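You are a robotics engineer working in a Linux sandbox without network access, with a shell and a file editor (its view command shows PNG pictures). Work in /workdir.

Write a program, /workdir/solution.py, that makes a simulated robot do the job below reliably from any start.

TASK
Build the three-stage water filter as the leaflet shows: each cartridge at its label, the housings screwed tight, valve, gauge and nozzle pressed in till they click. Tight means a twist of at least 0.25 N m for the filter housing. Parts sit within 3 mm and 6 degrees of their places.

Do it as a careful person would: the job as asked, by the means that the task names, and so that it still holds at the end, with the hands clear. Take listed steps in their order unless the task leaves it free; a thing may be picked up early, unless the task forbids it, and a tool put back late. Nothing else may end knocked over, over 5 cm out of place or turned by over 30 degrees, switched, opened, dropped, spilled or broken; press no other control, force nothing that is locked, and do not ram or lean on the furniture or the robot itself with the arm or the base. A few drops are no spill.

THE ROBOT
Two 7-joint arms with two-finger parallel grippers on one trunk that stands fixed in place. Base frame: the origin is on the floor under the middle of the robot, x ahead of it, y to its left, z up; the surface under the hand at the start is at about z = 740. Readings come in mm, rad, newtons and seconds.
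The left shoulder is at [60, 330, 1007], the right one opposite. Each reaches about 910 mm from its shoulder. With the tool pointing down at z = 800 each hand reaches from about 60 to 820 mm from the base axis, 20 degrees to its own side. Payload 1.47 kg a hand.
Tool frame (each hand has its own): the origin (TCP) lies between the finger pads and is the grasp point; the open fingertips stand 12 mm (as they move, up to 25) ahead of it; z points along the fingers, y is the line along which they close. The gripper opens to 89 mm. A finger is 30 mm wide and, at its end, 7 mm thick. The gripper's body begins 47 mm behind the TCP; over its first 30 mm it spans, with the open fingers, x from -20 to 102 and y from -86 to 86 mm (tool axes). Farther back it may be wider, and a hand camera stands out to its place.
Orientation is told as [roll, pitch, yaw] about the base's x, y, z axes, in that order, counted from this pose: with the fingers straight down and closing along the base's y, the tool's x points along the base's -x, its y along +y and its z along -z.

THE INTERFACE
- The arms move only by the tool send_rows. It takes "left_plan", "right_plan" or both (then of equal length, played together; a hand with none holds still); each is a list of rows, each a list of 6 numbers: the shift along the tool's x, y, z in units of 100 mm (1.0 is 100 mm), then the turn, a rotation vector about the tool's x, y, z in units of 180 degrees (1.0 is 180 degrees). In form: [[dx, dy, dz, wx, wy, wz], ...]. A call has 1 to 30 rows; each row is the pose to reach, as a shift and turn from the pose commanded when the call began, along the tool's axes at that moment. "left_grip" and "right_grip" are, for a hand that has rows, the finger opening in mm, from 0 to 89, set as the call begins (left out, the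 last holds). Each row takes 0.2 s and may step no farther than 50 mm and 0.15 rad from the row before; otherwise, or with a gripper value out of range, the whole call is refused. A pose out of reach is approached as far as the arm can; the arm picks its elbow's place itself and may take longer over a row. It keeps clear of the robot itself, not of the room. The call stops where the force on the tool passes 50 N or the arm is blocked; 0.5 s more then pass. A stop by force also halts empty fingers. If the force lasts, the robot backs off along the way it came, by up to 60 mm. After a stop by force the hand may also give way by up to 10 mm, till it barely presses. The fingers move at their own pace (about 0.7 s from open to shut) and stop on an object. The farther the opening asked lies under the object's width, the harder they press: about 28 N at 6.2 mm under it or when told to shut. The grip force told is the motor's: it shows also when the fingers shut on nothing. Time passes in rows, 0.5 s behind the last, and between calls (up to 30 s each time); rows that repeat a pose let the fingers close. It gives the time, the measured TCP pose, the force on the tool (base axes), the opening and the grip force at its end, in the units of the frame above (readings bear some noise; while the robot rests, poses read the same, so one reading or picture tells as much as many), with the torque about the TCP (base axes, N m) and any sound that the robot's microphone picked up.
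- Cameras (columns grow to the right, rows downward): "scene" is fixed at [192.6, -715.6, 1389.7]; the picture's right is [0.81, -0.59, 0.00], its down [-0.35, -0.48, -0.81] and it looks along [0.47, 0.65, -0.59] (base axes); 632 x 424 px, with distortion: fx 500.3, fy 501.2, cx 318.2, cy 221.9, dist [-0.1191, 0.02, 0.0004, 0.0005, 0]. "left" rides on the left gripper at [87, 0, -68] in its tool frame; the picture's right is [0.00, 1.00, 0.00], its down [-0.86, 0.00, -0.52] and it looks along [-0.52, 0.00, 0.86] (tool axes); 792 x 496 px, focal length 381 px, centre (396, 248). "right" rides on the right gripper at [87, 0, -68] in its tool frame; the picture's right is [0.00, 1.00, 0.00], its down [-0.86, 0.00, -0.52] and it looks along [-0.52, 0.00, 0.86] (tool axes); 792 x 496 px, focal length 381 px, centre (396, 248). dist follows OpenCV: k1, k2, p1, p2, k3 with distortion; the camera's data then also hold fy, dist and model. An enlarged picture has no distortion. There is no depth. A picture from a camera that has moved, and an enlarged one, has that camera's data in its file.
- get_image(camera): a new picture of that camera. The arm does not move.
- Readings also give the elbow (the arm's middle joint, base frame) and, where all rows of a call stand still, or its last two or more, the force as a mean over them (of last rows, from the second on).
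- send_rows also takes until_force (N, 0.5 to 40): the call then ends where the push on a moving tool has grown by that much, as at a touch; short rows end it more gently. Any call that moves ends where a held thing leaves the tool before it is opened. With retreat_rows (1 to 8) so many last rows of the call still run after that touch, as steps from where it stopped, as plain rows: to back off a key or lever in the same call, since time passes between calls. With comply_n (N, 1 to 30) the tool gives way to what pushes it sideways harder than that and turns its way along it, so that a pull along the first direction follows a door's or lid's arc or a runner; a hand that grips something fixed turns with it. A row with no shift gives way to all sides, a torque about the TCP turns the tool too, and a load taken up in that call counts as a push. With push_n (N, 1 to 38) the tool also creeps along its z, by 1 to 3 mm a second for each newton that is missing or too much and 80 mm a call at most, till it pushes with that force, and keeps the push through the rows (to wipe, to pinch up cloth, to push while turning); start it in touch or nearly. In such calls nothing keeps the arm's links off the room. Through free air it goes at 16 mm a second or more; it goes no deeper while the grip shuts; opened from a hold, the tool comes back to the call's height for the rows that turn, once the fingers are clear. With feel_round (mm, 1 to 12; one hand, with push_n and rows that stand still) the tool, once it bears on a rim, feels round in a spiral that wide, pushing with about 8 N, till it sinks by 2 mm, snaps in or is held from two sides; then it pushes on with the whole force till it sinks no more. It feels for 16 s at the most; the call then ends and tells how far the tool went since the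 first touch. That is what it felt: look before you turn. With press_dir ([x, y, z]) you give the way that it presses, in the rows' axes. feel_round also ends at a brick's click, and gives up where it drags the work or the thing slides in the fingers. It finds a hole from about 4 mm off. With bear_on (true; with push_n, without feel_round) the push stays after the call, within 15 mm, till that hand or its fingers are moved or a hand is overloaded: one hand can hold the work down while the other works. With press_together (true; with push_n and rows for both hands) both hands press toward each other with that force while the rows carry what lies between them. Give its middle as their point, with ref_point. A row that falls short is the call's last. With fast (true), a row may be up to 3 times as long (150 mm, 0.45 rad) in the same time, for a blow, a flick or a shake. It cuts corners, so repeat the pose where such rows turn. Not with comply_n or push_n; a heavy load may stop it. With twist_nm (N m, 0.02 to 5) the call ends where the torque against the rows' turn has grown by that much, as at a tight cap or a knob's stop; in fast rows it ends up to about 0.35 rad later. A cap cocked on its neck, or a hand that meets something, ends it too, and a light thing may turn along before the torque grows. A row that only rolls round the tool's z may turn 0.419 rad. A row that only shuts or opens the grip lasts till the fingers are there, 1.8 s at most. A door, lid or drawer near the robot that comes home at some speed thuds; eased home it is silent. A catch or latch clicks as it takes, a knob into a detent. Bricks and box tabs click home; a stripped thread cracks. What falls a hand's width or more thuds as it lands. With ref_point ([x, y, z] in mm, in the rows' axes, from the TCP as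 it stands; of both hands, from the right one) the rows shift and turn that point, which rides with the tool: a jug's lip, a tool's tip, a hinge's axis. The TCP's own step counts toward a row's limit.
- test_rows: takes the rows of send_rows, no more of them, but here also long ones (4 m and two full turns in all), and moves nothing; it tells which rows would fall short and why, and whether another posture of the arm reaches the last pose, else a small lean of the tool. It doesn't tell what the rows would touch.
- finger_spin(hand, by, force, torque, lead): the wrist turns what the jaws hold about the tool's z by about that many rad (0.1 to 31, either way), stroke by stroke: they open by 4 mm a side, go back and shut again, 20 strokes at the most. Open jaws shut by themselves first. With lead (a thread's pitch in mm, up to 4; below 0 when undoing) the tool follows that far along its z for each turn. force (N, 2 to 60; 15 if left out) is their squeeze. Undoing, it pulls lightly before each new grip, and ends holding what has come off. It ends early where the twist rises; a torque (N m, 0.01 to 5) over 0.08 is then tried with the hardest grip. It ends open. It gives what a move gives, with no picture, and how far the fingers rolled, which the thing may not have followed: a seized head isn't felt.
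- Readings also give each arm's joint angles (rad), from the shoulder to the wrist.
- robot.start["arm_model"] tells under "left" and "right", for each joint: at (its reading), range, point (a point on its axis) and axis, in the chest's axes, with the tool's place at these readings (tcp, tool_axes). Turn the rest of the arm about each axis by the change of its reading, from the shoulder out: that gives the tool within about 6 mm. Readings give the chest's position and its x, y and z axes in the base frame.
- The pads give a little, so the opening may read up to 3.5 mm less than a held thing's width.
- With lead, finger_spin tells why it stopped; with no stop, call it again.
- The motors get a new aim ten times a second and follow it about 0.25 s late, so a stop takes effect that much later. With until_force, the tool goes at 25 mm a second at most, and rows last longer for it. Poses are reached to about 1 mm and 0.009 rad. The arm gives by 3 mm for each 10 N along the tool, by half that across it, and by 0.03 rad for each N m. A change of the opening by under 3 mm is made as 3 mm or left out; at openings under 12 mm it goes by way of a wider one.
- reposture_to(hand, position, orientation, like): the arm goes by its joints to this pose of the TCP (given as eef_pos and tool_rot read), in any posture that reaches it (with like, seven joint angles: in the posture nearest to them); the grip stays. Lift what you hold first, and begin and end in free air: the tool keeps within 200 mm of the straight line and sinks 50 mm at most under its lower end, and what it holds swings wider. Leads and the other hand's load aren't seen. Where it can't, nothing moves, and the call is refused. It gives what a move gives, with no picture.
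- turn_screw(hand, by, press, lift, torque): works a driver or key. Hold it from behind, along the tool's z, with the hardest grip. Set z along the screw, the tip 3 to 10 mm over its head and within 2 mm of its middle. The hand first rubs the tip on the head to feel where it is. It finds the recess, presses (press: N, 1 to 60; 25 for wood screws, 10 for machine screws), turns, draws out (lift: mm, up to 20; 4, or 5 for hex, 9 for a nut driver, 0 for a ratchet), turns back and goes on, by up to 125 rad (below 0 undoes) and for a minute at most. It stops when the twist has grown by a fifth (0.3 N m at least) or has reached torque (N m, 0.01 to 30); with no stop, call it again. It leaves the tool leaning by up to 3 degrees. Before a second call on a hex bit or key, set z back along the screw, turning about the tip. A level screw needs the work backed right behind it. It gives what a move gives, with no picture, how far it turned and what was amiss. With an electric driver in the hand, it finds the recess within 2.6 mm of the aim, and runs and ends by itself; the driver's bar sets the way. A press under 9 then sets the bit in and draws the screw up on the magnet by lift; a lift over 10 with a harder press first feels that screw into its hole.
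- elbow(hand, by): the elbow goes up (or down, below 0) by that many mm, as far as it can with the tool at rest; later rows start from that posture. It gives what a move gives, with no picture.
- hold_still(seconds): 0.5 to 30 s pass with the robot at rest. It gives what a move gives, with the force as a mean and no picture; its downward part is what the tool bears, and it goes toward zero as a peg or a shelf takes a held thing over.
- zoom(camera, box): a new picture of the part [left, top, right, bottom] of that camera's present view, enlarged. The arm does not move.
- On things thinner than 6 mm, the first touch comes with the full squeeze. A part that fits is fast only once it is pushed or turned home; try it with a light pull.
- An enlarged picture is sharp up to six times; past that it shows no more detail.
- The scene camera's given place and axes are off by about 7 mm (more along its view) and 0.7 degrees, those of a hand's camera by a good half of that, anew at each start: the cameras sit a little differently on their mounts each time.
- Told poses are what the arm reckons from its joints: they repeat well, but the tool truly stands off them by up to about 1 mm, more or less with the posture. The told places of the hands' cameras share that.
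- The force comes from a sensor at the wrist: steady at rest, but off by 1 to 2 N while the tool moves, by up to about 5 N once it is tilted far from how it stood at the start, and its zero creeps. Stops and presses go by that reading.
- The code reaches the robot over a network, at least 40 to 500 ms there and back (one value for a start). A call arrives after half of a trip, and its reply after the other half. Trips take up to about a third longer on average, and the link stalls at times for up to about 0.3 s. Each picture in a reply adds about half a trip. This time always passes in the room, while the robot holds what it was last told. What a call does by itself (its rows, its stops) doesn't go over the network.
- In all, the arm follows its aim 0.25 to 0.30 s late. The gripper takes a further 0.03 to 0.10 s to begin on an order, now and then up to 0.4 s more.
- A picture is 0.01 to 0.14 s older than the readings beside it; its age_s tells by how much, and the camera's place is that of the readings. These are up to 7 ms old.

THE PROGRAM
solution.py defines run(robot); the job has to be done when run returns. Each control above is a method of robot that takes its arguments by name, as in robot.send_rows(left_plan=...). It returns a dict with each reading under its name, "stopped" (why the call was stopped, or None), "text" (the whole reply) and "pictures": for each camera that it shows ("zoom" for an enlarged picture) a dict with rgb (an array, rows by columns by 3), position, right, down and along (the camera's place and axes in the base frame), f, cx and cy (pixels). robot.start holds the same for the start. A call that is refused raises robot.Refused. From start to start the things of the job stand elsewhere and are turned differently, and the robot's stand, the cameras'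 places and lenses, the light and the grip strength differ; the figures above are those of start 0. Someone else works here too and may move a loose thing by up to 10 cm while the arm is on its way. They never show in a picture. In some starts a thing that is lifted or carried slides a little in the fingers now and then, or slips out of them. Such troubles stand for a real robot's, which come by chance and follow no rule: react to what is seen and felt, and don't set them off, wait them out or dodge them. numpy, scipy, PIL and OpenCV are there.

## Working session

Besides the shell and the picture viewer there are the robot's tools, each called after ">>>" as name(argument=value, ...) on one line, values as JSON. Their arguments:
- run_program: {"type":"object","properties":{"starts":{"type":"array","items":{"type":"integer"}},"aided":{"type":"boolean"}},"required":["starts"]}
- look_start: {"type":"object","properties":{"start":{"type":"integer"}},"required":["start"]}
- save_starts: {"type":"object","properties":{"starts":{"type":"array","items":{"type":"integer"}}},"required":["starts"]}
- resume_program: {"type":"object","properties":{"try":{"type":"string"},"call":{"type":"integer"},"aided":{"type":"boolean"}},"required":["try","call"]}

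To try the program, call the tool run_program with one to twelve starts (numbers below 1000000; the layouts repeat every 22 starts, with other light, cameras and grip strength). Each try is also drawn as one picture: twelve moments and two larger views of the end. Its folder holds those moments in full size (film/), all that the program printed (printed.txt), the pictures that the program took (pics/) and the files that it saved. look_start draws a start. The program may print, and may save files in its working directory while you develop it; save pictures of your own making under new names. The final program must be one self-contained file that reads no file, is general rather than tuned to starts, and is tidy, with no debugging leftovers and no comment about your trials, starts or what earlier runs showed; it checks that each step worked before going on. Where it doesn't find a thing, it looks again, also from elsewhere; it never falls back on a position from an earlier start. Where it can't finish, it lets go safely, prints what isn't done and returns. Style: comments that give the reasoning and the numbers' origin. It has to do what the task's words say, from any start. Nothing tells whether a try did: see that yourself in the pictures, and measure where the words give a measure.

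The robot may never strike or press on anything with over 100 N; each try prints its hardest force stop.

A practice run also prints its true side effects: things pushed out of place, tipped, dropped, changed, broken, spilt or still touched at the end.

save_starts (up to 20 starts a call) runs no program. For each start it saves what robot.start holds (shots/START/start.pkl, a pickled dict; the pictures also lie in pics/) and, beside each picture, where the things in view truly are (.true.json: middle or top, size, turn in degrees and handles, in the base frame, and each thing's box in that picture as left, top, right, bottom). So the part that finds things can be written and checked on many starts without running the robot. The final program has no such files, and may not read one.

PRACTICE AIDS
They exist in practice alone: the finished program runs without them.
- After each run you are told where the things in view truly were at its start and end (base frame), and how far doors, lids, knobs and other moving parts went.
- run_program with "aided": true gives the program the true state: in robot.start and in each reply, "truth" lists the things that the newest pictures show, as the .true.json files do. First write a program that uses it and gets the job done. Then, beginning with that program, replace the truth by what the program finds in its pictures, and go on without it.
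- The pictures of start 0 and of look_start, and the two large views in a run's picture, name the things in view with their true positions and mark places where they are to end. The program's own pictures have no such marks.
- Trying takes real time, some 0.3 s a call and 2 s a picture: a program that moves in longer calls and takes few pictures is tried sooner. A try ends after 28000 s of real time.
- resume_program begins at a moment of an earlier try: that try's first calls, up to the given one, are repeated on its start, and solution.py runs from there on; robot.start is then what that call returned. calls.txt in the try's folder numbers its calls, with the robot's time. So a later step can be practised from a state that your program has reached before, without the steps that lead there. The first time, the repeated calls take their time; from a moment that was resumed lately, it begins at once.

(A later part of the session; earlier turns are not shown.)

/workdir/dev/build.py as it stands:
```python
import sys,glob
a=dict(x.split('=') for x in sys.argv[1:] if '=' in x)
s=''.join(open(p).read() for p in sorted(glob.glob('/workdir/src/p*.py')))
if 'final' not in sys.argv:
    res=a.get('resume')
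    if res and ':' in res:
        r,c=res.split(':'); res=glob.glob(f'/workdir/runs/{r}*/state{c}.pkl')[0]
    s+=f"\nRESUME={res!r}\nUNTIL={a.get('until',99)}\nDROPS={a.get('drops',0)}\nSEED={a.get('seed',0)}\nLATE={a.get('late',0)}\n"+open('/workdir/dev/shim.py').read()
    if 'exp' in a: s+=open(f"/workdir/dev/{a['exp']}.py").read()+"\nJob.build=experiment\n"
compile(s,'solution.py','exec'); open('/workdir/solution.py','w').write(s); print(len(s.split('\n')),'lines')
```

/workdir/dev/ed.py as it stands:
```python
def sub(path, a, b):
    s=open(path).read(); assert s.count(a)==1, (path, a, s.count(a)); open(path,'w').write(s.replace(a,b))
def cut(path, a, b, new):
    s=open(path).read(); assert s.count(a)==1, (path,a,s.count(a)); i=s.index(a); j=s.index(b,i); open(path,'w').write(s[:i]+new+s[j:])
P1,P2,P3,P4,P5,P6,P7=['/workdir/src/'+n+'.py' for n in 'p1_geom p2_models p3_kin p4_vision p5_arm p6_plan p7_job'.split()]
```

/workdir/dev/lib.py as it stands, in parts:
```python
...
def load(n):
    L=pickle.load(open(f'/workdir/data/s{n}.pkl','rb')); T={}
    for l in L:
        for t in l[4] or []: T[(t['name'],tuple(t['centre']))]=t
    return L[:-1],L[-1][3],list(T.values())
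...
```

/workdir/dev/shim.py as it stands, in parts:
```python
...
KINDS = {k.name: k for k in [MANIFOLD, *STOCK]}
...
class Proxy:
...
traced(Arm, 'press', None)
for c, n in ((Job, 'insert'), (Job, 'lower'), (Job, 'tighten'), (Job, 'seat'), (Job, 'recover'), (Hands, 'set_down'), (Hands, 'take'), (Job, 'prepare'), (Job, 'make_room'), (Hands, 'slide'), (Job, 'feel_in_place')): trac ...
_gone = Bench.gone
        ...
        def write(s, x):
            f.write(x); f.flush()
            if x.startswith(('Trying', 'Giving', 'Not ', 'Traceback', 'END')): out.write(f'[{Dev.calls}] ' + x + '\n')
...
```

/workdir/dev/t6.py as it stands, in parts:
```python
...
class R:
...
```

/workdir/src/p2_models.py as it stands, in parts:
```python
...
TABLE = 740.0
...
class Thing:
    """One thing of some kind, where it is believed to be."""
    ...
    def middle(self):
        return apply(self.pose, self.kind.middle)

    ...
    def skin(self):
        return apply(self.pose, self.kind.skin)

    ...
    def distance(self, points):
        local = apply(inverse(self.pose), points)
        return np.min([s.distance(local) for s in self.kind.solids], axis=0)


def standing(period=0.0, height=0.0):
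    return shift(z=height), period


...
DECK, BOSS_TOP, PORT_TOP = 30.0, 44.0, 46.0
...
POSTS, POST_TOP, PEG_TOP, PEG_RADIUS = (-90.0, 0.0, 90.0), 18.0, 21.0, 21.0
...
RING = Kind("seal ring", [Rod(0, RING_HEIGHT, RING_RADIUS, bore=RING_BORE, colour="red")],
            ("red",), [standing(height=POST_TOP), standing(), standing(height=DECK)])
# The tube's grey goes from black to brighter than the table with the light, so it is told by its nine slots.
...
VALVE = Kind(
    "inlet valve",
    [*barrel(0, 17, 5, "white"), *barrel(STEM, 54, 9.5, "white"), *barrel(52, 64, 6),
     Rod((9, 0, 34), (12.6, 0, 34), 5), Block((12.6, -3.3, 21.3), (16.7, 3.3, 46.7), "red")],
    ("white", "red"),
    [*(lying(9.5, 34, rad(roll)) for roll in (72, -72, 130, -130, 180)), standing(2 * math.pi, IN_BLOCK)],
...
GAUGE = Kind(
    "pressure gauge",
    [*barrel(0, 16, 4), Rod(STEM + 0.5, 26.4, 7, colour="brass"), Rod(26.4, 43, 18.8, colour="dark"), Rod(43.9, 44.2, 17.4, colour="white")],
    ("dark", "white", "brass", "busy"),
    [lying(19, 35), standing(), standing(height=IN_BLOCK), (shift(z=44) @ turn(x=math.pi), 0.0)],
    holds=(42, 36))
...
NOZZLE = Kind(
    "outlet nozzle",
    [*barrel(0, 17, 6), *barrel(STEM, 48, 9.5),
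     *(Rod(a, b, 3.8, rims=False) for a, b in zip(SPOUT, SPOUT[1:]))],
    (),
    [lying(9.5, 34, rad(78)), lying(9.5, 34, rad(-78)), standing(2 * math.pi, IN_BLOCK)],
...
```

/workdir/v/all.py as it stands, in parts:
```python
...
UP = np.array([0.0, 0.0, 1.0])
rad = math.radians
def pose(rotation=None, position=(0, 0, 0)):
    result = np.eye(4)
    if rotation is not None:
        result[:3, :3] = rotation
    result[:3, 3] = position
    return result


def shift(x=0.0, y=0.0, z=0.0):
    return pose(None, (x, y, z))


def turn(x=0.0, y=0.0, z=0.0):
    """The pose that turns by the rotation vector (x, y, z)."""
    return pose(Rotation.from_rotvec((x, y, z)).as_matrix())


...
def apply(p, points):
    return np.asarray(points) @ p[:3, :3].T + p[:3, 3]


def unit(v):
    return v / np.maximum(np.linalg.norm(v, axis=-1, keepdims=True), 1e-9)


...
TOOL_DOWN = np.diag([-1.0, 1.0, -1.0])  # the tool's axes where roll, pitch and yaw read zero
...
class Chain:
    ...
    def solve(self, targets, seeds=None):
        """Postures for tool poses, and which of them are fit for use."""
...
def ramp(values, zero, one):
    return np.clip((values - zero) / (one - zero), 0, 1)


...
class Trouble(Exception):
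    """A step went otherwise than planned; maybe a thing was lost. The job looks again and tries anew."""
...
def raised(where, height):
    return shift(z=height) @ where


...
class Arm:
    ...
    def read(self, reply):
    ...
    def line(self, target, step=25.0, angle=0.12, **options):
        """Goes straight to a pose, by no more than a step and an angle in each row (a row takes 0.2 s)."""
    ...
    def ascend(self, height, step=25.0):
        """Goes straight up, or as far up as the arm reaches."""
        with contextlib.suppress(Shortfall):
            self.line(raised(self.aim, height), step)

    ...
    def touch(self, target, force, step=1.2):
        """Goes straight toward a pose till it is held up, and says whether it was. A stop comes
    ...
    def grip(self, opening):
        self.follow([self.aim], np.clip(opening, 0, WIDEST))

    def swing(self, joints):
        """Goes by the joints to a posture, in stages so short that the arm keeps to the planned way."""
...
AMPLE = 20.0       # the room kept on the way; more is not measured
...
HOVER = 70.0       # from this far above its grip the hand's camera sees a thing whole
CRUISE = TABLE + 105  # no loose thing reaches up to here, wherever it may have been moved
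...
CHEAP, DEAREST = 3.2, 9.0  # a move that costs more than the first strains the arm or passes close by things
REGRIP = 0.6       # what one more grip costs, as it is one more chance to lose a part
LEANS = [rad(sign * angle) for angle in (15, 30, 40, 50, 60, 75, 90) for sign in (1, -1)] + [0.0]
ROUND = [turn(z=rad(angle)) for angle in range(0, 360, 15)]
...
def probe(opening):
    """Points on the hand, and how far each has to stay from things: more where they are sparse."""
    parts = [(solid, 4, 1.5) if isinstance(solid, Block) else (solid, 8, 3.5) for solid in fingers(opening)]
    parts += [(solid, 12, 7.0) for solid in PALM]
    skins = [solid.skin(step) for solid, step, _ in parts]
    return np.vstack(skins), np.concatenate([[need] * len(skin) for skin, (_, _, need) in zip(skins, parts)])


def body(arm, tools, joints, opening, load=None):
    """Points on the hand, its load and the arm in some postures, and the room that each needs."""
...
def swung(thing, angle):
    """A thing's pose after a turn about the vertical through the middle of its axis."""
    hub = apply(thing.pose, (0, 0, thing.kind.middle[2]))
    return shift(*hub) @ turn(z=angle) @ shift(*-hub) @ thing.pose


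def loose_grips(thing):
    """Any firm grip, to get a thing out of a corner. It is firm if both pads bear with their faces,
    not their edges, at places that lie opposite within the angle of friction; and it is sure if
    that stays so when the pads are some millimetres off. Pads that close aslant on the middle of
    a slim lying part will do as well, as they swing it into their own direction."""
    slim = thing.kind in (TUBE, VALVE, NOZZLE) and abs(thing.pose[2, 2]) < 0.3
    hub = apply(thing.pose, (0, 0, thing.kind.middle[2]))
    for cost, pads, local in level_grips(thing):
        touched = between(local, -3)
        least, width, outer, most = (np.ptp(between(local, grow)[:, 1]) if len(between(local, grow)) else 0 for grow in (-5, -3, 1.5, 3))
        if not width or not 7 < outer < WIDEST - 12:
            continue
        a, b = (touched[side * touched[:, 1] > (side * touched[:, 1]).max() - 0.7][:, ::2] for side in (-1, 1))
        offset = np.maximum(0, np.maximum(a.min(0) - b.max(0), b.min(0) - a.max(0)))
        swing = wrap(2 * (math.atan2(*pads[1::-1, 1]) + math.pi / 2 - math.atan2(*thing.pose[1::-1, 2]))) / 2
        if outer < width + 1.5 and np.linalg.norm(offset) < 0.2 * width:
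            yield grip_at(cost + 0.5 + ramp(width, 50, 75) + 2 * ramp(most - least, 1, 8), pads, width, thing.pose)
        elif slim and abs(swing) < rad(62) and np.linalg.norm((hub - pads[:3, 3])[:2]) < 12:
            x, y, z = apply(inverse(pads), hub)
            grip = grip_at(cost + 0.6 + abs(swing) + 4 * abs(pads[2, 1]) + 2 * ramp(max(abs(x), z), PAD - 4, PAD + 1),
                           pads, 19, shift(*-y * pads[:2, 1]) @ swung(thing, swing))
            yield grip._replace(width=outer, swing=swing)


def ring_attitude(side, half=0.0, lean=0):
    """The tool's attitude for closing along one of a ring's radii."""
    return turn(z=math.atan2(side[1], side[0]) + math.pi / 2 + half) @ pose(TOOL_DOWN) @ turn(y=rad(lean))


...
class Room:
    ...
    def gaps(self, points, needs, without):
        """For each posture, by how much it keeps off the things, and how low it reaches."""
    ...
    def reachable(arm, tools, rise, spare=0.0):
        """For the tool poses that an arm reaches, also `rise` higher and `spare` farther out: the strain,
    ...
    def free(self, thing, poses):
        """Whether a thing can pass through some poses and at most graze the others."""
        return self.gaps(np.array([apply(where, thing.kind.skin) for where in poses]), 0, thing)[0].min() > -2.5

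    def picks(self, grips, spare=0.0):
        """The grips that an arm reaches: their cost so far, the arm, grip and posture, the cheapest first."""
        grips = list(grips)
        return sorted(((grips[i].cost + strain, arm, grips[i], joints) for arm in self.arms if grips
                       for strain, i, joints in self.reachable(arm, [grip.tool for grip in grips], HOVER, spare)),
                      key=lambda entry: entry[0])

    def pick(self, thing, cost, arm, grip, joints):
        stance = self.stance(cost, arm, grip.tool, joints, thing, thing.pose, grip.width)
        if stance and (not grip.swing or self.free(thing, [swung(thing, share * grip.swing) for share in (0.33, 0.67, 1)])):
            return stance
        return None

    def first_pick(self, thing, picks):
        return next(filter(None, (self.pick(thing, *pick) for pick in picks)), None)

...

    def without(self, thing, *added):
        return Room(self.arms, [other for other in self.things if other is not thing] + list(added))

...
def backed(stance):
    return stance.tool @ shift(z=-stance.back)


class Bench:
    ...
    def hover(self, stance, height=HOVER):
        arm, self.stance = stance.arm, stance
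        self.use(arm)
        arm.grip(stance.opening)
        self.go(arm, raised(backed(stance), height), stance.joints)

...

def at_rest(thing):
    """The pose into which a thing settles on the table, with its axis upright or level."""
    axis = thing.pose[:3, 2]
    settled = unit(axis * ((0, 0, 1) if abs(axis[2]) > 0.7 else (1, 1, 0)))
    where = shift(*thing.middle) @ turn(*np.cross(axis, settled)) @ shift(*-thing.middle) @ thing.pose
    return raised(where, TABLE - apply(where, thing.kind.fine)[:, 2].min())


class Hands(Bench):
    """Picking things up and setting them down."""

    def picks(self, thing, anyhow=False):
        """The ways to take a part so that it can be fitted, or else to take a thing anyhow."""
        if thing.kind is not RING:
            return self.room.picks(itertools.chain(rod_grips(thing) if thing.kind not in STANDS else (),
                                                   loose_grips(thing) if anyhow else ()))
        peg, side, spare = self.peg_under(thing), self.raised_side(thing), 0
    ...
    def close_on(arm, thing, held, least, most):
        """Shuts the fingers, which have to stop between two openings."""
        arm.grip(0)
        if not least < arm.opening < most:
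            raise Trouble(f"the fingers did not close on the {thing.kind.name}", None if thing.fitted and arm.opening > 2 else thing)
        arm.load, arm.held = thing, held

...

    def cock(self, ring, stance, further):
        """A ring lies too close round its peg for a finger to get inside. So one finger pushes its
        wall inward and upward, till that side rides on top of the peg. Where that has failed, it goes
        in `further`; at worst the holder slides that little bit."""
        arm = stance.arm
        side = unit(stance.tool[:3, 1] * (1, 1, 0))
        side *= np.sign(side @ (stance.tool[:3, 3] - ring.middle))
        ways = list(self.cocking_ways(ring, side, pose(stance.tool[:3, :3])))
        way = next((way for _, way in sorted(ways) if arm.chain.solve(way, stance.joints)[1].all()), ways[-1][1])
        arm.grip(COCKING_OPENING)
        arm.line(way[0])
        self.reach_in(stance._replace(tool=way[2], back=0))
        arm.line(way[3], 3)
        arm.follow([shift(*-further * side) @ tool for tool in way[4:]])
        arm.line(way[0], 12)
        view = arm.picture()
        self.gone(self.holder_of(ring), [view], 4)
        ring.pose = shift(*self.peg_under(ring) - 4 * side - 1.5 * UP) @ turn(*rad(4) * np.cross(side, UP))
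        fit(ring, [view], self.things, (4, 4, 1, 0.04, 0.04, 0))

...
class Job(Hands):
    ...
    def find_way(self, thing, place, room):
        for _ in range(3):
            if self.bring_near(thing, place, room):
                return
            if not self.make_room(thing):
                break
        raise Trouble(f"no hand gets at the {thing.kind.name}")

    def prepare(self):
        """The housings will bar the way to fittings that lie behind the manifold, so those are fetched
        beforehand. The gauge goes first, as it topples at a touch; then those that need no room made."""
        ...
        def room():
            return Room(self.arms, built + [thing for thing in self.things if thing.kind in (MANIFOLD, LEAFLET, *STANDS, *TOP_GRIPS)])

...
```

```bash
cd /workdir && python3 - <<'E'
exec(open('/workdir/dev/ed.py').read())
sub(P2,'''[standing(height=POST_TOP), standing(), standing(height=DECK)])''','''[standing(height=POST_TOP), standing()])''')
sub(P6,'''        stance = self.stance(cost, arm, grip.tool, joints, thing, thing.pose, grip.width)
        if stance and (not grip.swing or self.free(thing, [swung(thing, share * grip.swing) for share in (0.33, 0.67, 1)])):
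            return stance
        return None
''','''        """The stance for a grip, if the fingers have room to close as well, and the thing to swing."""
        stance = self.stance(cost, arm, grip.tool, joints, thing, thing.pose, grip.width)
        if not stance or self.gaps(*body(arm, grip.tool, joints, SLIM if grip.swing else grip.width), thing)[0][0] < -1.5:
            return None
        swings = [swung(thing, share * grip.swing) for share in (0.33, 0.67, 1)]
        return stance if not grip.swing or self.free(thing, swings) else None
''')
sub(P6,'''pads, 19, shift(''','''pads, SLIM, shift(''')
sub(P6,'''REGRIP = 0.6 ''','''SLIM = 19.0        # the thickness of valve and nozzle
REGRIP = 0.6 ''')
sub(P6,'''    def without(self, thing, *added):''','''    def ways_out(self, thing):
        """Level shifts that take a part toward the open table and past the others, each with its cost."""
        for spin in ROUND[::2]:
            ways = []
            for length in range(15, 91, 15):
                moved = Thing(thing.kind, shift(*length * spin[:3, 0] + 2 * UP) @ thing.pose)
                if not self.free(thing, [moved.pose]):
                    break
                (gap,), _ = self.gaps(apply(at_rest(moved), thing.kind.skin)[None], 0, thing)
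                ways.append((2 * ramp(gap, AMPLE, -AMPLE) + abs(length - 60) / 60 + spin[0, 0] / 3, length * spin[:3, 0]))
            yield from sorted(ways, key=lambda entry: entry[0])[:1]

    def rake(self, thing):
        """The stance in which the shut fingertips best bear on a part to move it out of a corner, and the
        shift to make. They come down behind it as far as there is room, or else on its back."""
        skin, (points, needs) = thing.skin, probe(0)
        tips, heights = points[points[:, 2] > 0], np.arange(0, np.ptp(skin[:, 2]) + 6, 2)
        options = []
        for (cost, way), yaw, lean in itertools.product(sorted(self.ways_out(thing), key=lambda entry: entry[0])[:4],
                                                        ROUND[::2], (0, 25, -25, 45, -45, -60)):
            attitude = yaw @ pose(TOOL_DOWN) @ turn(y=rad(lean))
            turned = apply(attitude, tips)
            end = turned[turned[:, 2] < turned[:, 2].min() + 2]
            rear = ((thing.middle - skin) @ unit(way)).max() + np.ptp(end @ unit(way)) / 2
            for behind in (0, rear / 2, rear + 4):
                spot = (*(thing.middle - behind * unit(way) - end.mean(0))[:2], max(skin[:, 2].min(), TABLE) + 3 - turned[:, 2].min())
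                blocked = heights[thing.distance(turned + spot + heights[:, None, None] * UP).min(1) < 4]
                tool = shift(*spot + (blocked.max(initial=-2) + 2) * UP) @ attitude
                bite = skin[:, 2].max() - tool[2, 3] - turned[:, 2].min()
                options.append((cost + ramp(bite, 8, -4), tool, way))
        for cost, arm, i, joints in sorted(((options[i][0] + strain, arm, i, joints) for arm in self.arms if options for strain, i, joints
                                            in self.reachable(arm, [tool for _, tool, _ in options], HOVER)), key=lambda entry: entry[0]):
            _, tool, way = options[i]
            stance = self.stance(cost, arm, tool, joints, thing, thing.pose, 0)
            tools = [shift(*share * way - UP) @ tool for share in (0.25, 0.5, 0.75, 1)]
            if stance:
                postures, good = arm.chain.solve(tools, joints)
                if good.all() and self.gaps(*body(arm, tools, postures, 0), thing)[0].min() > 0:
                    return stance._replace(opening=0), way
        return None, None

    def without(self, thing, *added):''')
s=open(P7).read(); i=s.index('def at_rest'); j=s.index('class Hands'); fn=s[i:j]; open(P7,'w').write(s[:i]+s[j:])
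sub(P6,'def loose_grips(thing):',fn+'def loose_grips(thing):')
sub(P6,'''        skin, (points, needs) = thing.skin, probe(0)''','''        skin, (points, _) = thing.skin, probe(0)''')
sub(P7,'''        """Shuts the fingers, which have to stop between two openings."""
        arm.grip(0)
        if not least < arm.opening < most:
            raise Trouble(f"the fingers did not close on the {thing.kind.name}", None if thing.fitted and arm.opening > 2 else thing)
''','''        """Shuts the fingers, which have to stop between two openings. If they miss a wide thing, they go no
        farther than that, or they might hit its neighbours."""
        for opening in (least - 2, 0) if least > 30 else (0,):
            arm.grip(opening)
            if not least < arm.opening < most:
                there = thing.fitted and arm.opening > opening + 1.5
                raise Trouble(f"the fingers did not close on the {thing.kind.name}", None if there else thing)
''')
sub(P7,'''    def cock(self, ring''','''    def rake(self, thing):
        """Draws a part out of a corner in which no grip is to be had. Where it then lies has to be seen."""
        stance, way = self.room.rake(thing)
        if not stance:
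            raise Trouble(f"no hand gets at the {thing.kind.name}")
        arm = stance.arm
        self.hover(stance)
        arm.touch(backed(stance), 3, 2.5)
        arm.touch(stance.tool, 3)
        if not arm.touch(raised(arm.aim, -9), 3) or thing.distance(apply(arm.pose, probe(0)[0])).min() > 3:
            arm.line(raised(arm.aim, 1.5))  # they are behind it, and must not scrape along the ground
        arm.touch(shift(*way) @ arm.aim, 12, 2.5)
        arm.ascend(HOVER, 10)
        thing.pose = shift(*way) @ thing.pose
        raise Trouble(f"the {thing.kind.name} had to be raked out of a corner", thing)

    def cock(self, ring''')
sub(P7,'''                break
        raise Trouble(f"no hand gets at the {thing.kind.name}")

    def prepare''','''                break
        self.rake(thing)

    def prepare''')
E
cat > dev/t65.py <<'E'
# grips and rakes for fittings lying on or about the built manifold
exec(open('/workdir/dev/t25.py').read().split("\nif __name__")[0])
p,K=pickle.load(open('/workdir/v/deck92.pkl','rb')); j=Job(R(17))
for k,q,f in K:
    if k in ('manifold','leaflet','filter housing','seal holder','tube block','fitting block'): t=Thing(KINDS[k],q); t.fitted=f; j.things.append(t)
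j.manifold=j.things[0]; j.room.cruise=CRUISE
def test(t):
    j.things.append(t); t0=time.time(); pk=j.room.first_pick(t,j.picks(t,True)); t1=time.time(); s=f'{t.kind.name[-6:]} {t.middle.round()} ax {t.pose[:2,2].round(1)} pick {pk and round(pk.cost,1)} {t1-t0:.0f}s'
    if not pk:
        st,way=j.room.rake(t); s+=' RAKE '+(f'{st.cost:.1f} {st.arm.name} lean {lean(st.tool)} tip {apply(st.tool,(0,0,25))-t.middle} way {way.round()}' if st else 'NONE')+f' {time.time()-t1:.0f}s'
    print(s,flush=True); j.things.remove(t)
if sys.argv[1]=='0':
    for n in (72,82,88,92): test(Thing(VALVE,pickle.load(open(f'/workdir/v/deck{n}.pkl','rb'))[0]))
rng=np.random.default_rng(int(sys.argv[1])); n=0
while n<int(sys.argv[2]):
    k=[VALVE,GAUGE,NOZZLE][rng.integers(3)]; rest=k.on_table[rng.integers(len(k.on_table))][0]; h=rng.choice([0,DECK])
    t=Thing(k,j.manifold.pose@shift(rng.uniform(-220,220),rng.uniform(-110,110),h)@turn(z=rng.uniform(0,7))@rest)
    g=np.array([o.distance(t.skin).min() for o in j.things])
    if g.min()<-0.7 or (h and j.manifold.distance(t.middle*(1,1,0)+(0,0,TABLE+20))>-3) or (g[0]>15 and not h): continue
    test(t); n+=1
E
OMP_NUM_THREADS=1 OPENBLAS_NUM_THREADS=1 timeout 560 python3 dev/t65.py 0 30 > v/d1.txt 2>&1 & OMP_NUM_THREADS=1 OPENBLAS_NUM_THREADS=1 timeout 560 python3 dev/t65.py 1 30 > v/d2.txt 2>&1; wait; cat v/d1.txt v/d2.txt
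```

```text
 valve [603.  49. 783.] ax [-0.1 -1. ] pick 1.3 5s
 valve [603.  34. 782.] ax [ 0. -1.] pick 1.5 6s
 valve [616.  18. 781.] ax [ 0.1 -1. ] pick None 23s RAKE 2.6 right lean 45 tip [11.84 -0.   21.75] way [-75.   0.   0.] 4s
 valve [615.  18. 782.] ax [ 0.1 -1. ] pick None 20s RAKE 2.6 right lean 45 tip [11.84 -0.   22.58] way [-75.   0.   0.] 4s
 valve [694. -77. 782.] ax [-0.6  0.8] pick 2.3 6s
 gauge [719. 188. 762.] ax [-0. -0.] pick 0.5 4s
 valve [560. 181. 748.] ax [-1.  0.] pick 0.0 3s
 gauge [615. -81. 792.] ax [0. 0.] pick 1.4 7s
 gauge [ 609. -221.  792.] ax [0. 0.] pick 0.0 6s
 valve [549. -83. 753.] ax [-0.4 -0.9] pick 0.5 4s
 valve [ 651. -168.  783.] ax [0.9 0.4] pick 1.4 5s
 valve [732.  14. 753.] ax [-0.7  0.7] pick 1.7 5s
 gauge [ 549. -130.  762.] ax [ 0. -0.] pick 1.7 4s
 gauge [674. -76. 792.] ax [0. 0.] pick 1.5 8s
 valve [534. -52. 752.] ax [-1.  -0.3] pick 0.0 5s
 gauge [ 592. -208.  789.] ax [1.  0.1] pick 0.2 5s
nozzle [550. 106. 747.] ax [-0.7  0.8] pick 0.4 3s
 valve [595. 106. 782.] ax [-0.8  0.6] pick 1.6 5s
 valve [ 597. -120.  782.] ax [-0.1 -1. ] pick 1.3 6s
 gauge [689. 187. 762.] ax [0. 0.] pick 0.6 6s
 gauge [ 726. -185.  762.] ax [0. 0.] pick 0.1 6s
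nozzle [736. 174. 747.] ax [-0.5 -0.8] pick 0.1 3s
nozzle [734.  35. 747.] ax [0.6 0.8] pick 2.2 3s
 gauge [721.  11. 762.] ax [ 0. -0.] pick 1.1 4s
 gauge [685. -52. 792.] ax [0. 0.] pick 2.1 4s
 gauge [687.  24. 792.] ax [-0.  0.] pick 1.5 5s
 valve [587. 149. 782.] ax [-0.6 -0.8] pick 1.6 5s
 valve [ 666. -221.  782.] ax [1. 0.] pick 1.2 5s
 gauge [615. 155. 792.] ax [0. 0.] pick 0.0 6s
 valve [ 591. -182.  782.] ax [1.  0.3] pick 0.9 5s
 valve [729. 155. 748.] ax [ 0.9 -0.5] pick 0.3 3s
 valve [551. 104. 752.] ax [0.7 0.7] pick 1.3 5s
 gauge [ 588. -182.  792.] ax [-0. -0.] pick 0.8 4s
nozzle [585.  62. 777.] ax [-0.3 -0.9] pick 1.2 5s
nozzle [552.  -1. 747.] ax [0.3 0.9] pick 1.2 4s
 gauge [587. -71. 792.] ax [-0.  0.] pick 1.2 4s
 gauge [ 721. -174.  759.] ax [-0.1 -1. ] pick 1.2 5s
nozzle [ 689. -205.  777.] ax [-0.4  0.9] pick 1.7 5s
 gauge [732. -33. 759.] ax [0.9 0.4] pick 1.4 5s
 gauge [ 588. -250.  762.] ax [-0.  0.] pick 1.0 4s
 valve [ 691. -193.  782.] ax [-0.9  0.5] pick 1.0 5s
 valve [ 715. -104.  753.] ax [ 0.3 -1. ] pick 5.5 12s
nozzle [706. 170. 747.] ax [ 0.4 -0.9] pick 1.4 3s
nozzle [714.  49. 747.] ax [0.2 1. ] pick None 7s RAKE NONE 5s
 gauge [585. -83. 792.] ax [ 0. -0.] pick 0.5 4s
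 gauge [591. -95. 792.] ax [-0.  0.] pick 1.2 4s
 gauge [ 718. -214.  762.] ax [0. 0.] pick 0.5 6s
nozzle [724. -61. 747.] ax [ 0. -1.] pick 0.6 3s
 gauge [ 590. -165.  792.] ax [0. 0.] pick 0.5 4s
nozzle [718.  -3. 747.] ax [0.2 1. ] pick None 6s RAKE NONE 4s
nozzle [557. 184. 747.] ax [-0.9 -0.5] pick 2.0 3s
 valve [691.  78. 778.] ax [0.6 0.8] pick 1.7 5s
nozzle [ 647. -167.  777.] ax [1. 0.] pick 3.8 10s
 gauge [ 731. -192.  762.] ax [0. 0.] pick 1.3 6s
nozzle [649.  25. 777.] ax [ 1.  -0.3] pick None 16s RAKE NONE 5s
 gauge [548.  94. 759.] ax [-0.8 -0.6] pick 0.0 5s
 valve [638. 128. 782.] ax [0.6 0.8] pick 1.9 5s
 valve [736.  -5. 748.] ax [ 0.5 -0.9] pick 2.1 3s
nozzle [ 720. -211.  747.] ax [ 0.2 -1. ] pick None 7s RAKE 2.0 right lean 0 tip [  0.   -49.79   2.86] way [ 0. 60.  0.] 2s
 gauge [588. -14. 792.] ax [-0. -0.] pick 1.2 4s
 gauge [ 632. -217.  789.] ax [ 0.4 -0.9] pick 0.2 5s
 valve [597.  76. 778.] ax [-0.9 -0.5] pick 1.6 6s
nozzle [749.  96. 747.] ax [ 1.  -0.2] pick 1.1 3s
 gauge [634. 111. 789.] ax [ 0.2 -1. ] pick 1.4 5s
```

```bash
cd /workdir && python3 - <<'E'
exec(open('/workdir/dev/ed.py').read())
cut(P6,'''    def rake(self, thing):''','''    def without(self''','''    def rake(self, thing):
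        """The stance in which the shut fingertips best bear on a part to move it out of a corner, and the shift to make."""
        options = [(cost + slight, tool, way) for cost, way in sorted(self.ways_out(thing), key=lambda entry: entry[0])[:5]
                   for slight, tool in raking_tools(thing, unit(way))]
        reached = [(options[i][0] + strain, arm, *options[i][1:], joints) for arm in self.arms if options
                   for strain, i, joints in self.reachable(arm, [tool for _, tool, _ in options], HOVER)]
        for cost, arm, tool, way, joints in sorted(reached, key=lambda entry: entry[0]):
            stance = self.stance(cost, arm, tool, joints, thing, thing.pose, 0)
            if stance:
                tools = [shift(*share * way - UP) @ tool for share in (0.25, 0.5, 0.75, 1)]
                postures, good = arm.chain.solve(tools, joints)
                if good.all() and self.gaps(*body(arm, tools, postures, 0), thing)[0].min() > 0:
                    return stance._replace(opening=0), way
        return None, None

''')
sub(P6,'def ring_attitude(','''def raking_tools(thing, direction):
    """Poses of a shut hand that can draw a part in some direction: its fingertips come down behind the
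    part, or else till 4 mm over its back. The less they reach down its side, the more it costs."""
    skin, points = thing.skin, probe(0)[0]
    foot, top = max(skin[:, 2].min(), TABLE) + 3, skin[:, 2].max()
    heights = np.arange(foot, top + 6, 2)
    for yaw, lean, spin in itertools.product(ROUND[::2], (0, 20, 40, 60), ROUND[::6]):
        attitude = yaw @ pose(TOOL_DOWN) @ turn(y=rad(lean)) @ spin
        tips = apply(attitude, points[points[:, 2] > 5][::2])
        end = tips[tips[:, 2] < tips[:, 2].min() + 2]
        corner = np.array([*end[:, :2].mean(0), end[:, 2].min()])
        rear = ((thing.middle - skin) @ direction).max() + np.ptp(end @ direction) / 2 + 5
        for behind in (-rear / 2, 0, rear / 2, rear):
            spots = (thing.middle - behind * direction) * (1, 1, 0) + heights[:, None] * UP - corner
            blocked = np.flatnonzero(thing.distance(tips + spots[:, None]).min(1) < 4)
            lowest = blocked.max(initial=-1) + 1
            if lowest < len(heights) and (lowest or behind > 0):
                yield ramp(top - heights[lowest], 8, -4) if behind > 0 else 1, shift(*spots[lowest]) @ attitude


def ring_attitude(''')
E
cat >> dev/t65.py <<'E'
E
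sed -i 's/^    j.things.append(t); t0=time.time(); pk=j.room.first_pick(t,j.picks(t,True))/    j.things.append(t); t0=time.time(); pk=None if len(sys.argv)>3 else j.room.first_pick(t,j.picks(t,True))/' dev/t65.py
OMP_NUM_THREADS=1 OPENBLAS_NUM_THREADS=1 timeout 560 python3 dev/t65.py 0 26 r > v/d1.txt 2>&1 & OMP_NUM_THREADS=1 OPENBLAS_NUM_THREADS=1 timeout 560 python3 dev/t65.py 1 30 r > v/d2.txt 2>&1; wait; cat v/d1.txt v/d2.txt | sed 's/pick None 0s//'
```

```text
 valve [603.  49. 783.] ax [-0.1 -1. ]  RAKE 1.5 right lean 0 tip [-14.27  -1.75  15.57] way [-60.   0.   0.] 7s
 valve [603.  34. 782.] ax [ 0. -1.]  RAKE 1.3 left lean 20 tip [-6.85 -3.15 12.3 ] way [-60.   0.   0.] 7s
 valve [616.  18. 781.] ax [ 0.1 -1. ]  RAKE 1.5 left lean 20 tip [-7.97 -3.15 13.47] way [-75.   0.   0.] 7s
 valve [615.  18. 782.] ax [ 0.1 -1. ]  RAKE 1.5 left lean 20 tip [-7.1  -3.15 12.3 ] way [-75.   0.   0.] 7s
 valve [694. -77. 782.] ax [-0.6  0.8]  RAKE 2.5 right lean 20 tip [ 11.23 -17.41  11.11] way [ 30. -52.   0.] 10s
 gauge [719. 188. 762.] ax [-0. -0.]  RAKE 0.5 left lean 20 tip [ 20.45 -14.61  17.19] way [-30.  52.   0.] 4s
 valve [560. 181. 748.] ax [-1.  0.]  RAKE 0.3 left lean 0 tip [36.   19.77 -6.  ] way [-52. -30.   0.] 4s
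 gauge [615. -81. 792.] ax [0. 0.]  RAKE 1.0 right lean 0 tip [-18.44  -0.88  26.16] way [-75.   0.   0.] 4s
 gauge [ 609. -221.  792.] ax [0. 0.]  RAKE 0.6 right lean 0 tip [35.32  0.88 14.16] way [-75.   0.   0.] 4s
 valve [549. -83. 753.] ax [-0.4 -0.9]  RAKE 1.3 right lean 40 tip [ 20.36 -21.34  14.42] way [-52.  30.   0.] 7s
 valve [ 651. -168.  783.] ax [0.9 0.4]  RAKE 2.3 right lean 40 tip [38.15 33.25  6.42] way [-52. -30.   0.] 5s
 valve [732.  14. 753.] ax [-0.7  0.7]  RAKE 0.9 right lean 40 tip [  2.33 -19.27  10.42] way [ 0. 60.  0.] 6s
 gauge [ 549. -130.  762.] ax [ 0. -0.]  RAKE -0.3 left lean 20 tip [26.75 -2.19 17.19] way [-60.   0.   0.] 4s
 gauge [674. -76. 792.] ax [0. 0.]  RAKE 2.3 left lean 20 tip [22.71 -1.43 30.99] way [65. 37.  0.] 5s
 valve [534. -52. 752.] ax [-1.  -0.3]  RAKE -0.2 right lean 0 tip [ 15.7  -30.69  -9.54] way [-30.  52.   0.] 6s
 gauge [ 592. -208.  789.] ax [1.  0.1]  RAKE 0.3 right lean 0 tip [40.15  0.88  9.49] way [-60.   0.   0.] 4s
nozzle [550. 106. 747.] ax [-0.7  0.8]  RAKE 1.2 left lean 0 tip [10.24 21.24 -5.14] way [-30. -52.   0.] 6s
 valve [595. 106. 782.] ax [-0.8  0.6]  RAKE 1.3 right lean 40 tip [48.82 -4.26 -0.36] way [-60.   0.   0.] 5s
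 valve [ 597. -120.  782.] ax [-0.1 -1. ]  RAKE 1.0 right lean 0 tip [-16.02  -1.75  14.46] way [-60.   0.   0.] 7s
 gauge [689. 187. 762.] ax [0. 0.]  RAKE 0.4 left lean 0 tip [ 31.04 -16.91  14.16] way [-52.  30.   0.] 4s
 gauge [ 726. -185.  762.] ax [0. 0.]  RAKE 1.4 right lean 0 tip [  0.88 -35.33  14.16] way [ 0. 60.  0.] 4s
nozzle [736. 174. 747.] ax [-0.5 -0.8]  RAKE 1.4 left lean 20 tip [  5.45 -57.24  -3.3 ] way [ 0. 60.  0.] 4s
nozzle [734.  35. 747.] ax [0.6 0.8]  RAKE 0.5 left lean 20 tip [-2.19 33.35  3.69] way [ -0. -60.   0.] 5s
 gauge [721.  11. 762.] ax [ 0. -0.]  RAKE 1.6 right lean 40 tip [-8.54 -9.34 21.66] way [30. 52.  0.] 7s
 gauge [685. -52. 792.] ax [0. 0.]  RAKE 1.3 left lean 20 tip [10.41 -8.54 30.99] way [52. 30.  0.] 6s
 gauge [687.  24. 792.] ax [-0.  0.]  RAKE 2.3 left lean 20 tip [ -9.45 -12.6   24.99] way [60.  0.  0.] 6s
 valve [587. 149. 782.] ax [-0.6 -0.8]  RAKE 0.5 left lean 20 tip [43.37 27.56 -4.7 ] way [-52. -30.   0.] 6s
 valve [ 666. -221.  782.] ax [1. 0.]  RAKE 2.0 right lean 0 tip [41.08 21.97 -9.54] way [-52. -30.   0.] 4s
 gauge [615. 155. 792.] ax [0. 0.]  RAKE 0.5 left lean 0 tip [ 18.43 -30.18  14.16] way [-30.  52.   0.] 4s
 valve [ 591. -182.  782.] ax [1.  0.3]  RAKE 0.6 right lean 40 tip [37.59 12.05  9.64] way [-60.   0.   0.] 5s
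nozzle [552.  -1. 747.] ax [0.3 0.9]  RAKE 1.7 left lean 40 tip [15.57 31.64 18.03] way [-30. -52.   0.] 10s
 gauge [587. -71. 792.] ax [-0.  0.]  RAKE 0.0 left lean 20 tip [26.75 -2.19 16.99] way [-60.   0.   0.] 5s
 gauge [ 721. -174.  759.] ax [-0.1 -1. ]  RAKE 2.4 right lean 0 tip [ -1.52 -44.03 -16.51] way [ 0. 60.  0.] 2s
nozzle [ 689. -205.  777.] ax [-0.4  0.9]  RAKE 1.2 right lean 0 tip [-25.99 -46.77  -5.14] way [38. 65.  0.] 4s
 gauge [732. -33. 759.] ax [0.9 0.4]  RAKE 0.6 right lean 40 tip [ 2.33 -8.68 18.66] way [ 0. 60.  0.] 5s
 gauge [ 588. -250.  762.] ax [-0.  0.]  RAKE 0.3 right lean 0 tip [ 31.86 -20.42  -3.64] way [-52.  30.   0.] 4s
 valve [ 691. -193.  782.] ax [-0.9  0.5]  RAKE 2.1 right lean 0 tip [-0.88 35.76 -9.54] way [ -0. -60.   0.] 5s
 valve [ 715. -104.  753.] ax [ 0.3 -1. ]  RAKE 2.6 right lean 0 tip [  0.   -21.84  17.25] way [ -0. -60.   0.] 7s
nozzle [706. 170. 747.] ax [ 0.4 -0.9]  RAKE 1.0 left lean 0 tip [ 1.52 30.5  14.86] way [ 0. 60.  0.] 11s
nozzle [714.  49. 747.] ax [0.2 1. ]  RAKE 1.3 left lean 20 tip [12.48 15.32 12.7 ] way [30. 52.  0.] 10s
 gauge [585. -83. 792.] ax [ 0. -0.]  RAKE 1.1 left lean 20 tip [26.75 -2.19 16.99] way [-60.   0.   0.] 4s
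 gauge [591. -95. 792.] ax [-0.  0.]  RAKE 1.5 left lean 60 tip [33.33 11.46  7.39] way [-52. -30.   0.] 5s
 gauge [ 718. -214.  762.] ax [0. 0.]  RAKE 0.6 right lean 20 tip [16.32 37.75 18.99] way [-30. -52.   0.] 4s
nozzle [724. -61. 747.] ax [ 0. -1.]  RAKE 2.5 right lean 20 tip [  2.19 -10.82  13.69] way [ 0. 60.  0.] 5s
 gauge [ 590. -165.  792.] ax [0. 0.]  RAKE 0.9 right lean 0 tip [ 25.11 -14.5   -3.84] way [-52.  30.   0.] 4s
nozzle [718.  -3. 747.] ax [0.2 1. ]  RAKE 2.2 left lean 40 tip [13.49  6.75 20.03] way [30. 52.  0.] 8s
nozzle [557. 184. 747.] ax [-0.9 -0.5]  RAKE 1.1 left lean 20 tip [63.46  2.19  7.69] way [-60.   0.   0.] 4s
 valve [691.  78. 778.] ax [0.6 0.8]  RAKE 2.3 left lean 40 tip [-15.18  20.48   3.54] way [ 45. -78.   0.] 6s
nozzle [ 647. -167.  777.] ax [1. 0.]  RAKE 2.4 right lean 60 tip [55.83  6.74 14.09] way [-60.   0.   0.] 5s
 gauge [ 731. -192.  762.] ax [0. 0.]  RAKE 0.8 right lean 20 tip [22.01 33.75 18.99] way [-38. -65.   0.] 4s
nozzle [649.  25. 777.] ax [ 1.  -0.3]  RAKE NONE 18s
 gauge [548.  94. 759.] ax [-0.8 -0.6]  RAKE 1.0 right lean 0 tip [15.56 -0.88  9.49] way [-60.   0.   0.] 4s
 valve [638. 128. 782.] ax [0.6 0.8]  RAKE 2.7 left lean 20 tip [29.64 26.15  7.3 ] way [-30. -52.   0.] 5s
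 valve [736.  -5. 748.] ax [ 0.5 -0.9]  RAKE 1.3 right lean 60 tip [  2.33 -29.15  13.22] way [ 0. 60.  0.] 5s
nozzle [ 720. -211.  747.] ax [ 0.2 -1. ]  RAKE 2.2 right lean 0 tip [ -1.52 -60.29   0.86] way [ 0. 60.  0.] 4s
 gauge [588. -14. 792.] ax [-0. -0.]  RAKE 1.3 right lean 20 tip [17.   13.45 20.  ] way [-52. -30.   0.] 6s
 gauge [ 632. -217.  789.] ax [ 0.4 -0.9]  RAKE 1.1 right lean 0 tip [41.22 -0.88  3.49] way [-90.   0.   0.] 4s
 valve [597.  76. 778.] ax [-0.9 -0.5]  RAKE 0.9 right lean 0 tip [-24.6   -1.52  14.  ] way [-60.   0.   0.] 6s
nozzle [749.  96. 747.] ax [ 1.  -0.2]  RAKE 0.7 left lean 20 tip [  4.75 -41.86   3.69] way [ 0. 60.  0.] 4s
 gauge [634. 111. 789.] ax [ 0.2 -1. ]  RAKE 1.3 left lean 60 tip [38.73 -2.54 20.71] way [-90.   0.   0.] 5s
```

```bash
cd /workdir && python3 - <<'E'
exec(open('/workdir/dev/ed.py').read())
sub(P6,'''if lowest < len(heights) and (lowest or behind > 0):''','''if lowest < len(heights) and (behind > 0 or heights[lowest] > top - 1):''')
sub('/workdir/dev/shim.py',"(Hands, 'slide'),","(Hands, 'slide'), (Hands, 'rake'),")
E
ls runs/055*/state*; python3 dev/build.py resume=055:506 drops=9 late=1; sed -n 598,606p runs/055*/calls.txt | cut -c1-120
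```

```text
runs/055_start127/state132.pkl
runs/055_start127/state166.pkl
runs/055_start127/state207.pkl
runs/055_start127/state233.pkl
runs/055_start127/state255.pkl
runs/055_start127/state275.pkl
runs/055_start127/state300.pkl
runs/055_start127/state365.pkl
runs/055_start127/state386.pkl
runs/055_start127/state422.pkl
runs/055_start127/state464.pkl
runs/055_start127/state49.pkl
runs/055_start127/state506.pkl
runs/055_start127/state88.pkl
2652 lines
598 1562.7 s reposture_to
599 1562.8 s get_image
600 1564.9 s reposture_to
601 1565.0 s get_image
602 1596.0 s send_rows
603 1598.6 s reposture_to
604 1601.1 s reposture_to
605 1601.2 s get_image
606 1603.6 s reposture_to
```

>>> resume_program(try="055_start127", call=600, aided=true)

```text
start 127: the program ran to its end; ended at 2162 s after 356 calls; force stops 1, the hardest at 50 N; side effects: none; picture: runs/056_start127/film.png
truly, at the start (base frame, mm): seal ring middle [561.0, -300.0, 760.0], turned -94.0 degrees; core tube middle [588.0, -418.0, 790.0], turned -80.0 degrees; sediment cartridge middle [434.0, 227.0, 776.0], turned -114.0 degrees; seal ring middle [651.0, -306.0, 760.0], turned -94.0 degrees; core tube middle [637.0, -410.0, 790.0], turned -80.0 degrees; carbon cartridge middle [703.0, 221.0, 776.0], turned -28.0 degrees; seal ring middle [741.0, -312.0, 760.0], turned -94.0 degrees; core tube middle [686.0, -401.0, 790.0], turned -80.0 degrees; resin cartridge middle [467.0, 147.0, 776.0], turned -173.0 degrees; filter housing middle [541.0, 351.0, 767.0], turned 126.0 degrees; filter housing middle [652.0, 350.0, 767.0], turned -35.0 degrees; filter housing middle [750.0, 355.0, 787.0], turned -90.0 degrees; inlet valve middle [880.0, -77.0, 748.0], turned -108.0 degrees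; pressure gauge middle [724.0, -152.0, 762.0], turned -14.0 degrees; outlet nozzle middle [886.0, -230.0, 747.0], turned -119.0 degrees
truly, at the end (base frame, mm): sediment cartridge middle [640.0, 57.0, 820.0], turned 174.0 degrees; seal ring middle [640.0, 57.0, 772.0], turned -1.0 degrees; core tube middle [640.0, 58.0, 814.0], turned 154.0 degrees; carbon cartridge middle [640.0, -29.0, 820.0], turned -106.0 degrees; resin cartridge middle [640.0, -117.0, 820.0], turned 166.0 degrees; filter housing middle [640.0, -30.0, 821.0], turned 42.0 degrees; filter housing middle [640.0, -118.0, 821.0], turned 26.0 degrees; filter housing middle [640.0, 58.0, 821.0], turned 55.0 degrees; inlet valve middle [608.0, 138.0, 804.0], turned -90.0 degrees; pressure gauge middle [672.0, 138.0, 794.0], turned -91.0 degrees; outlet nozzle middle [640.0, -208.0, 813.0], turned -90.0 degrees
[513] Trying again, as the inlet valve seems not to be where it was.
[559] Trying again, as the inlet valve is not at its place.
[751] Trying again, as the outlet nozzle left the fingers.
[862] END calls 862 t 2162 cpu 61 pics 59
```

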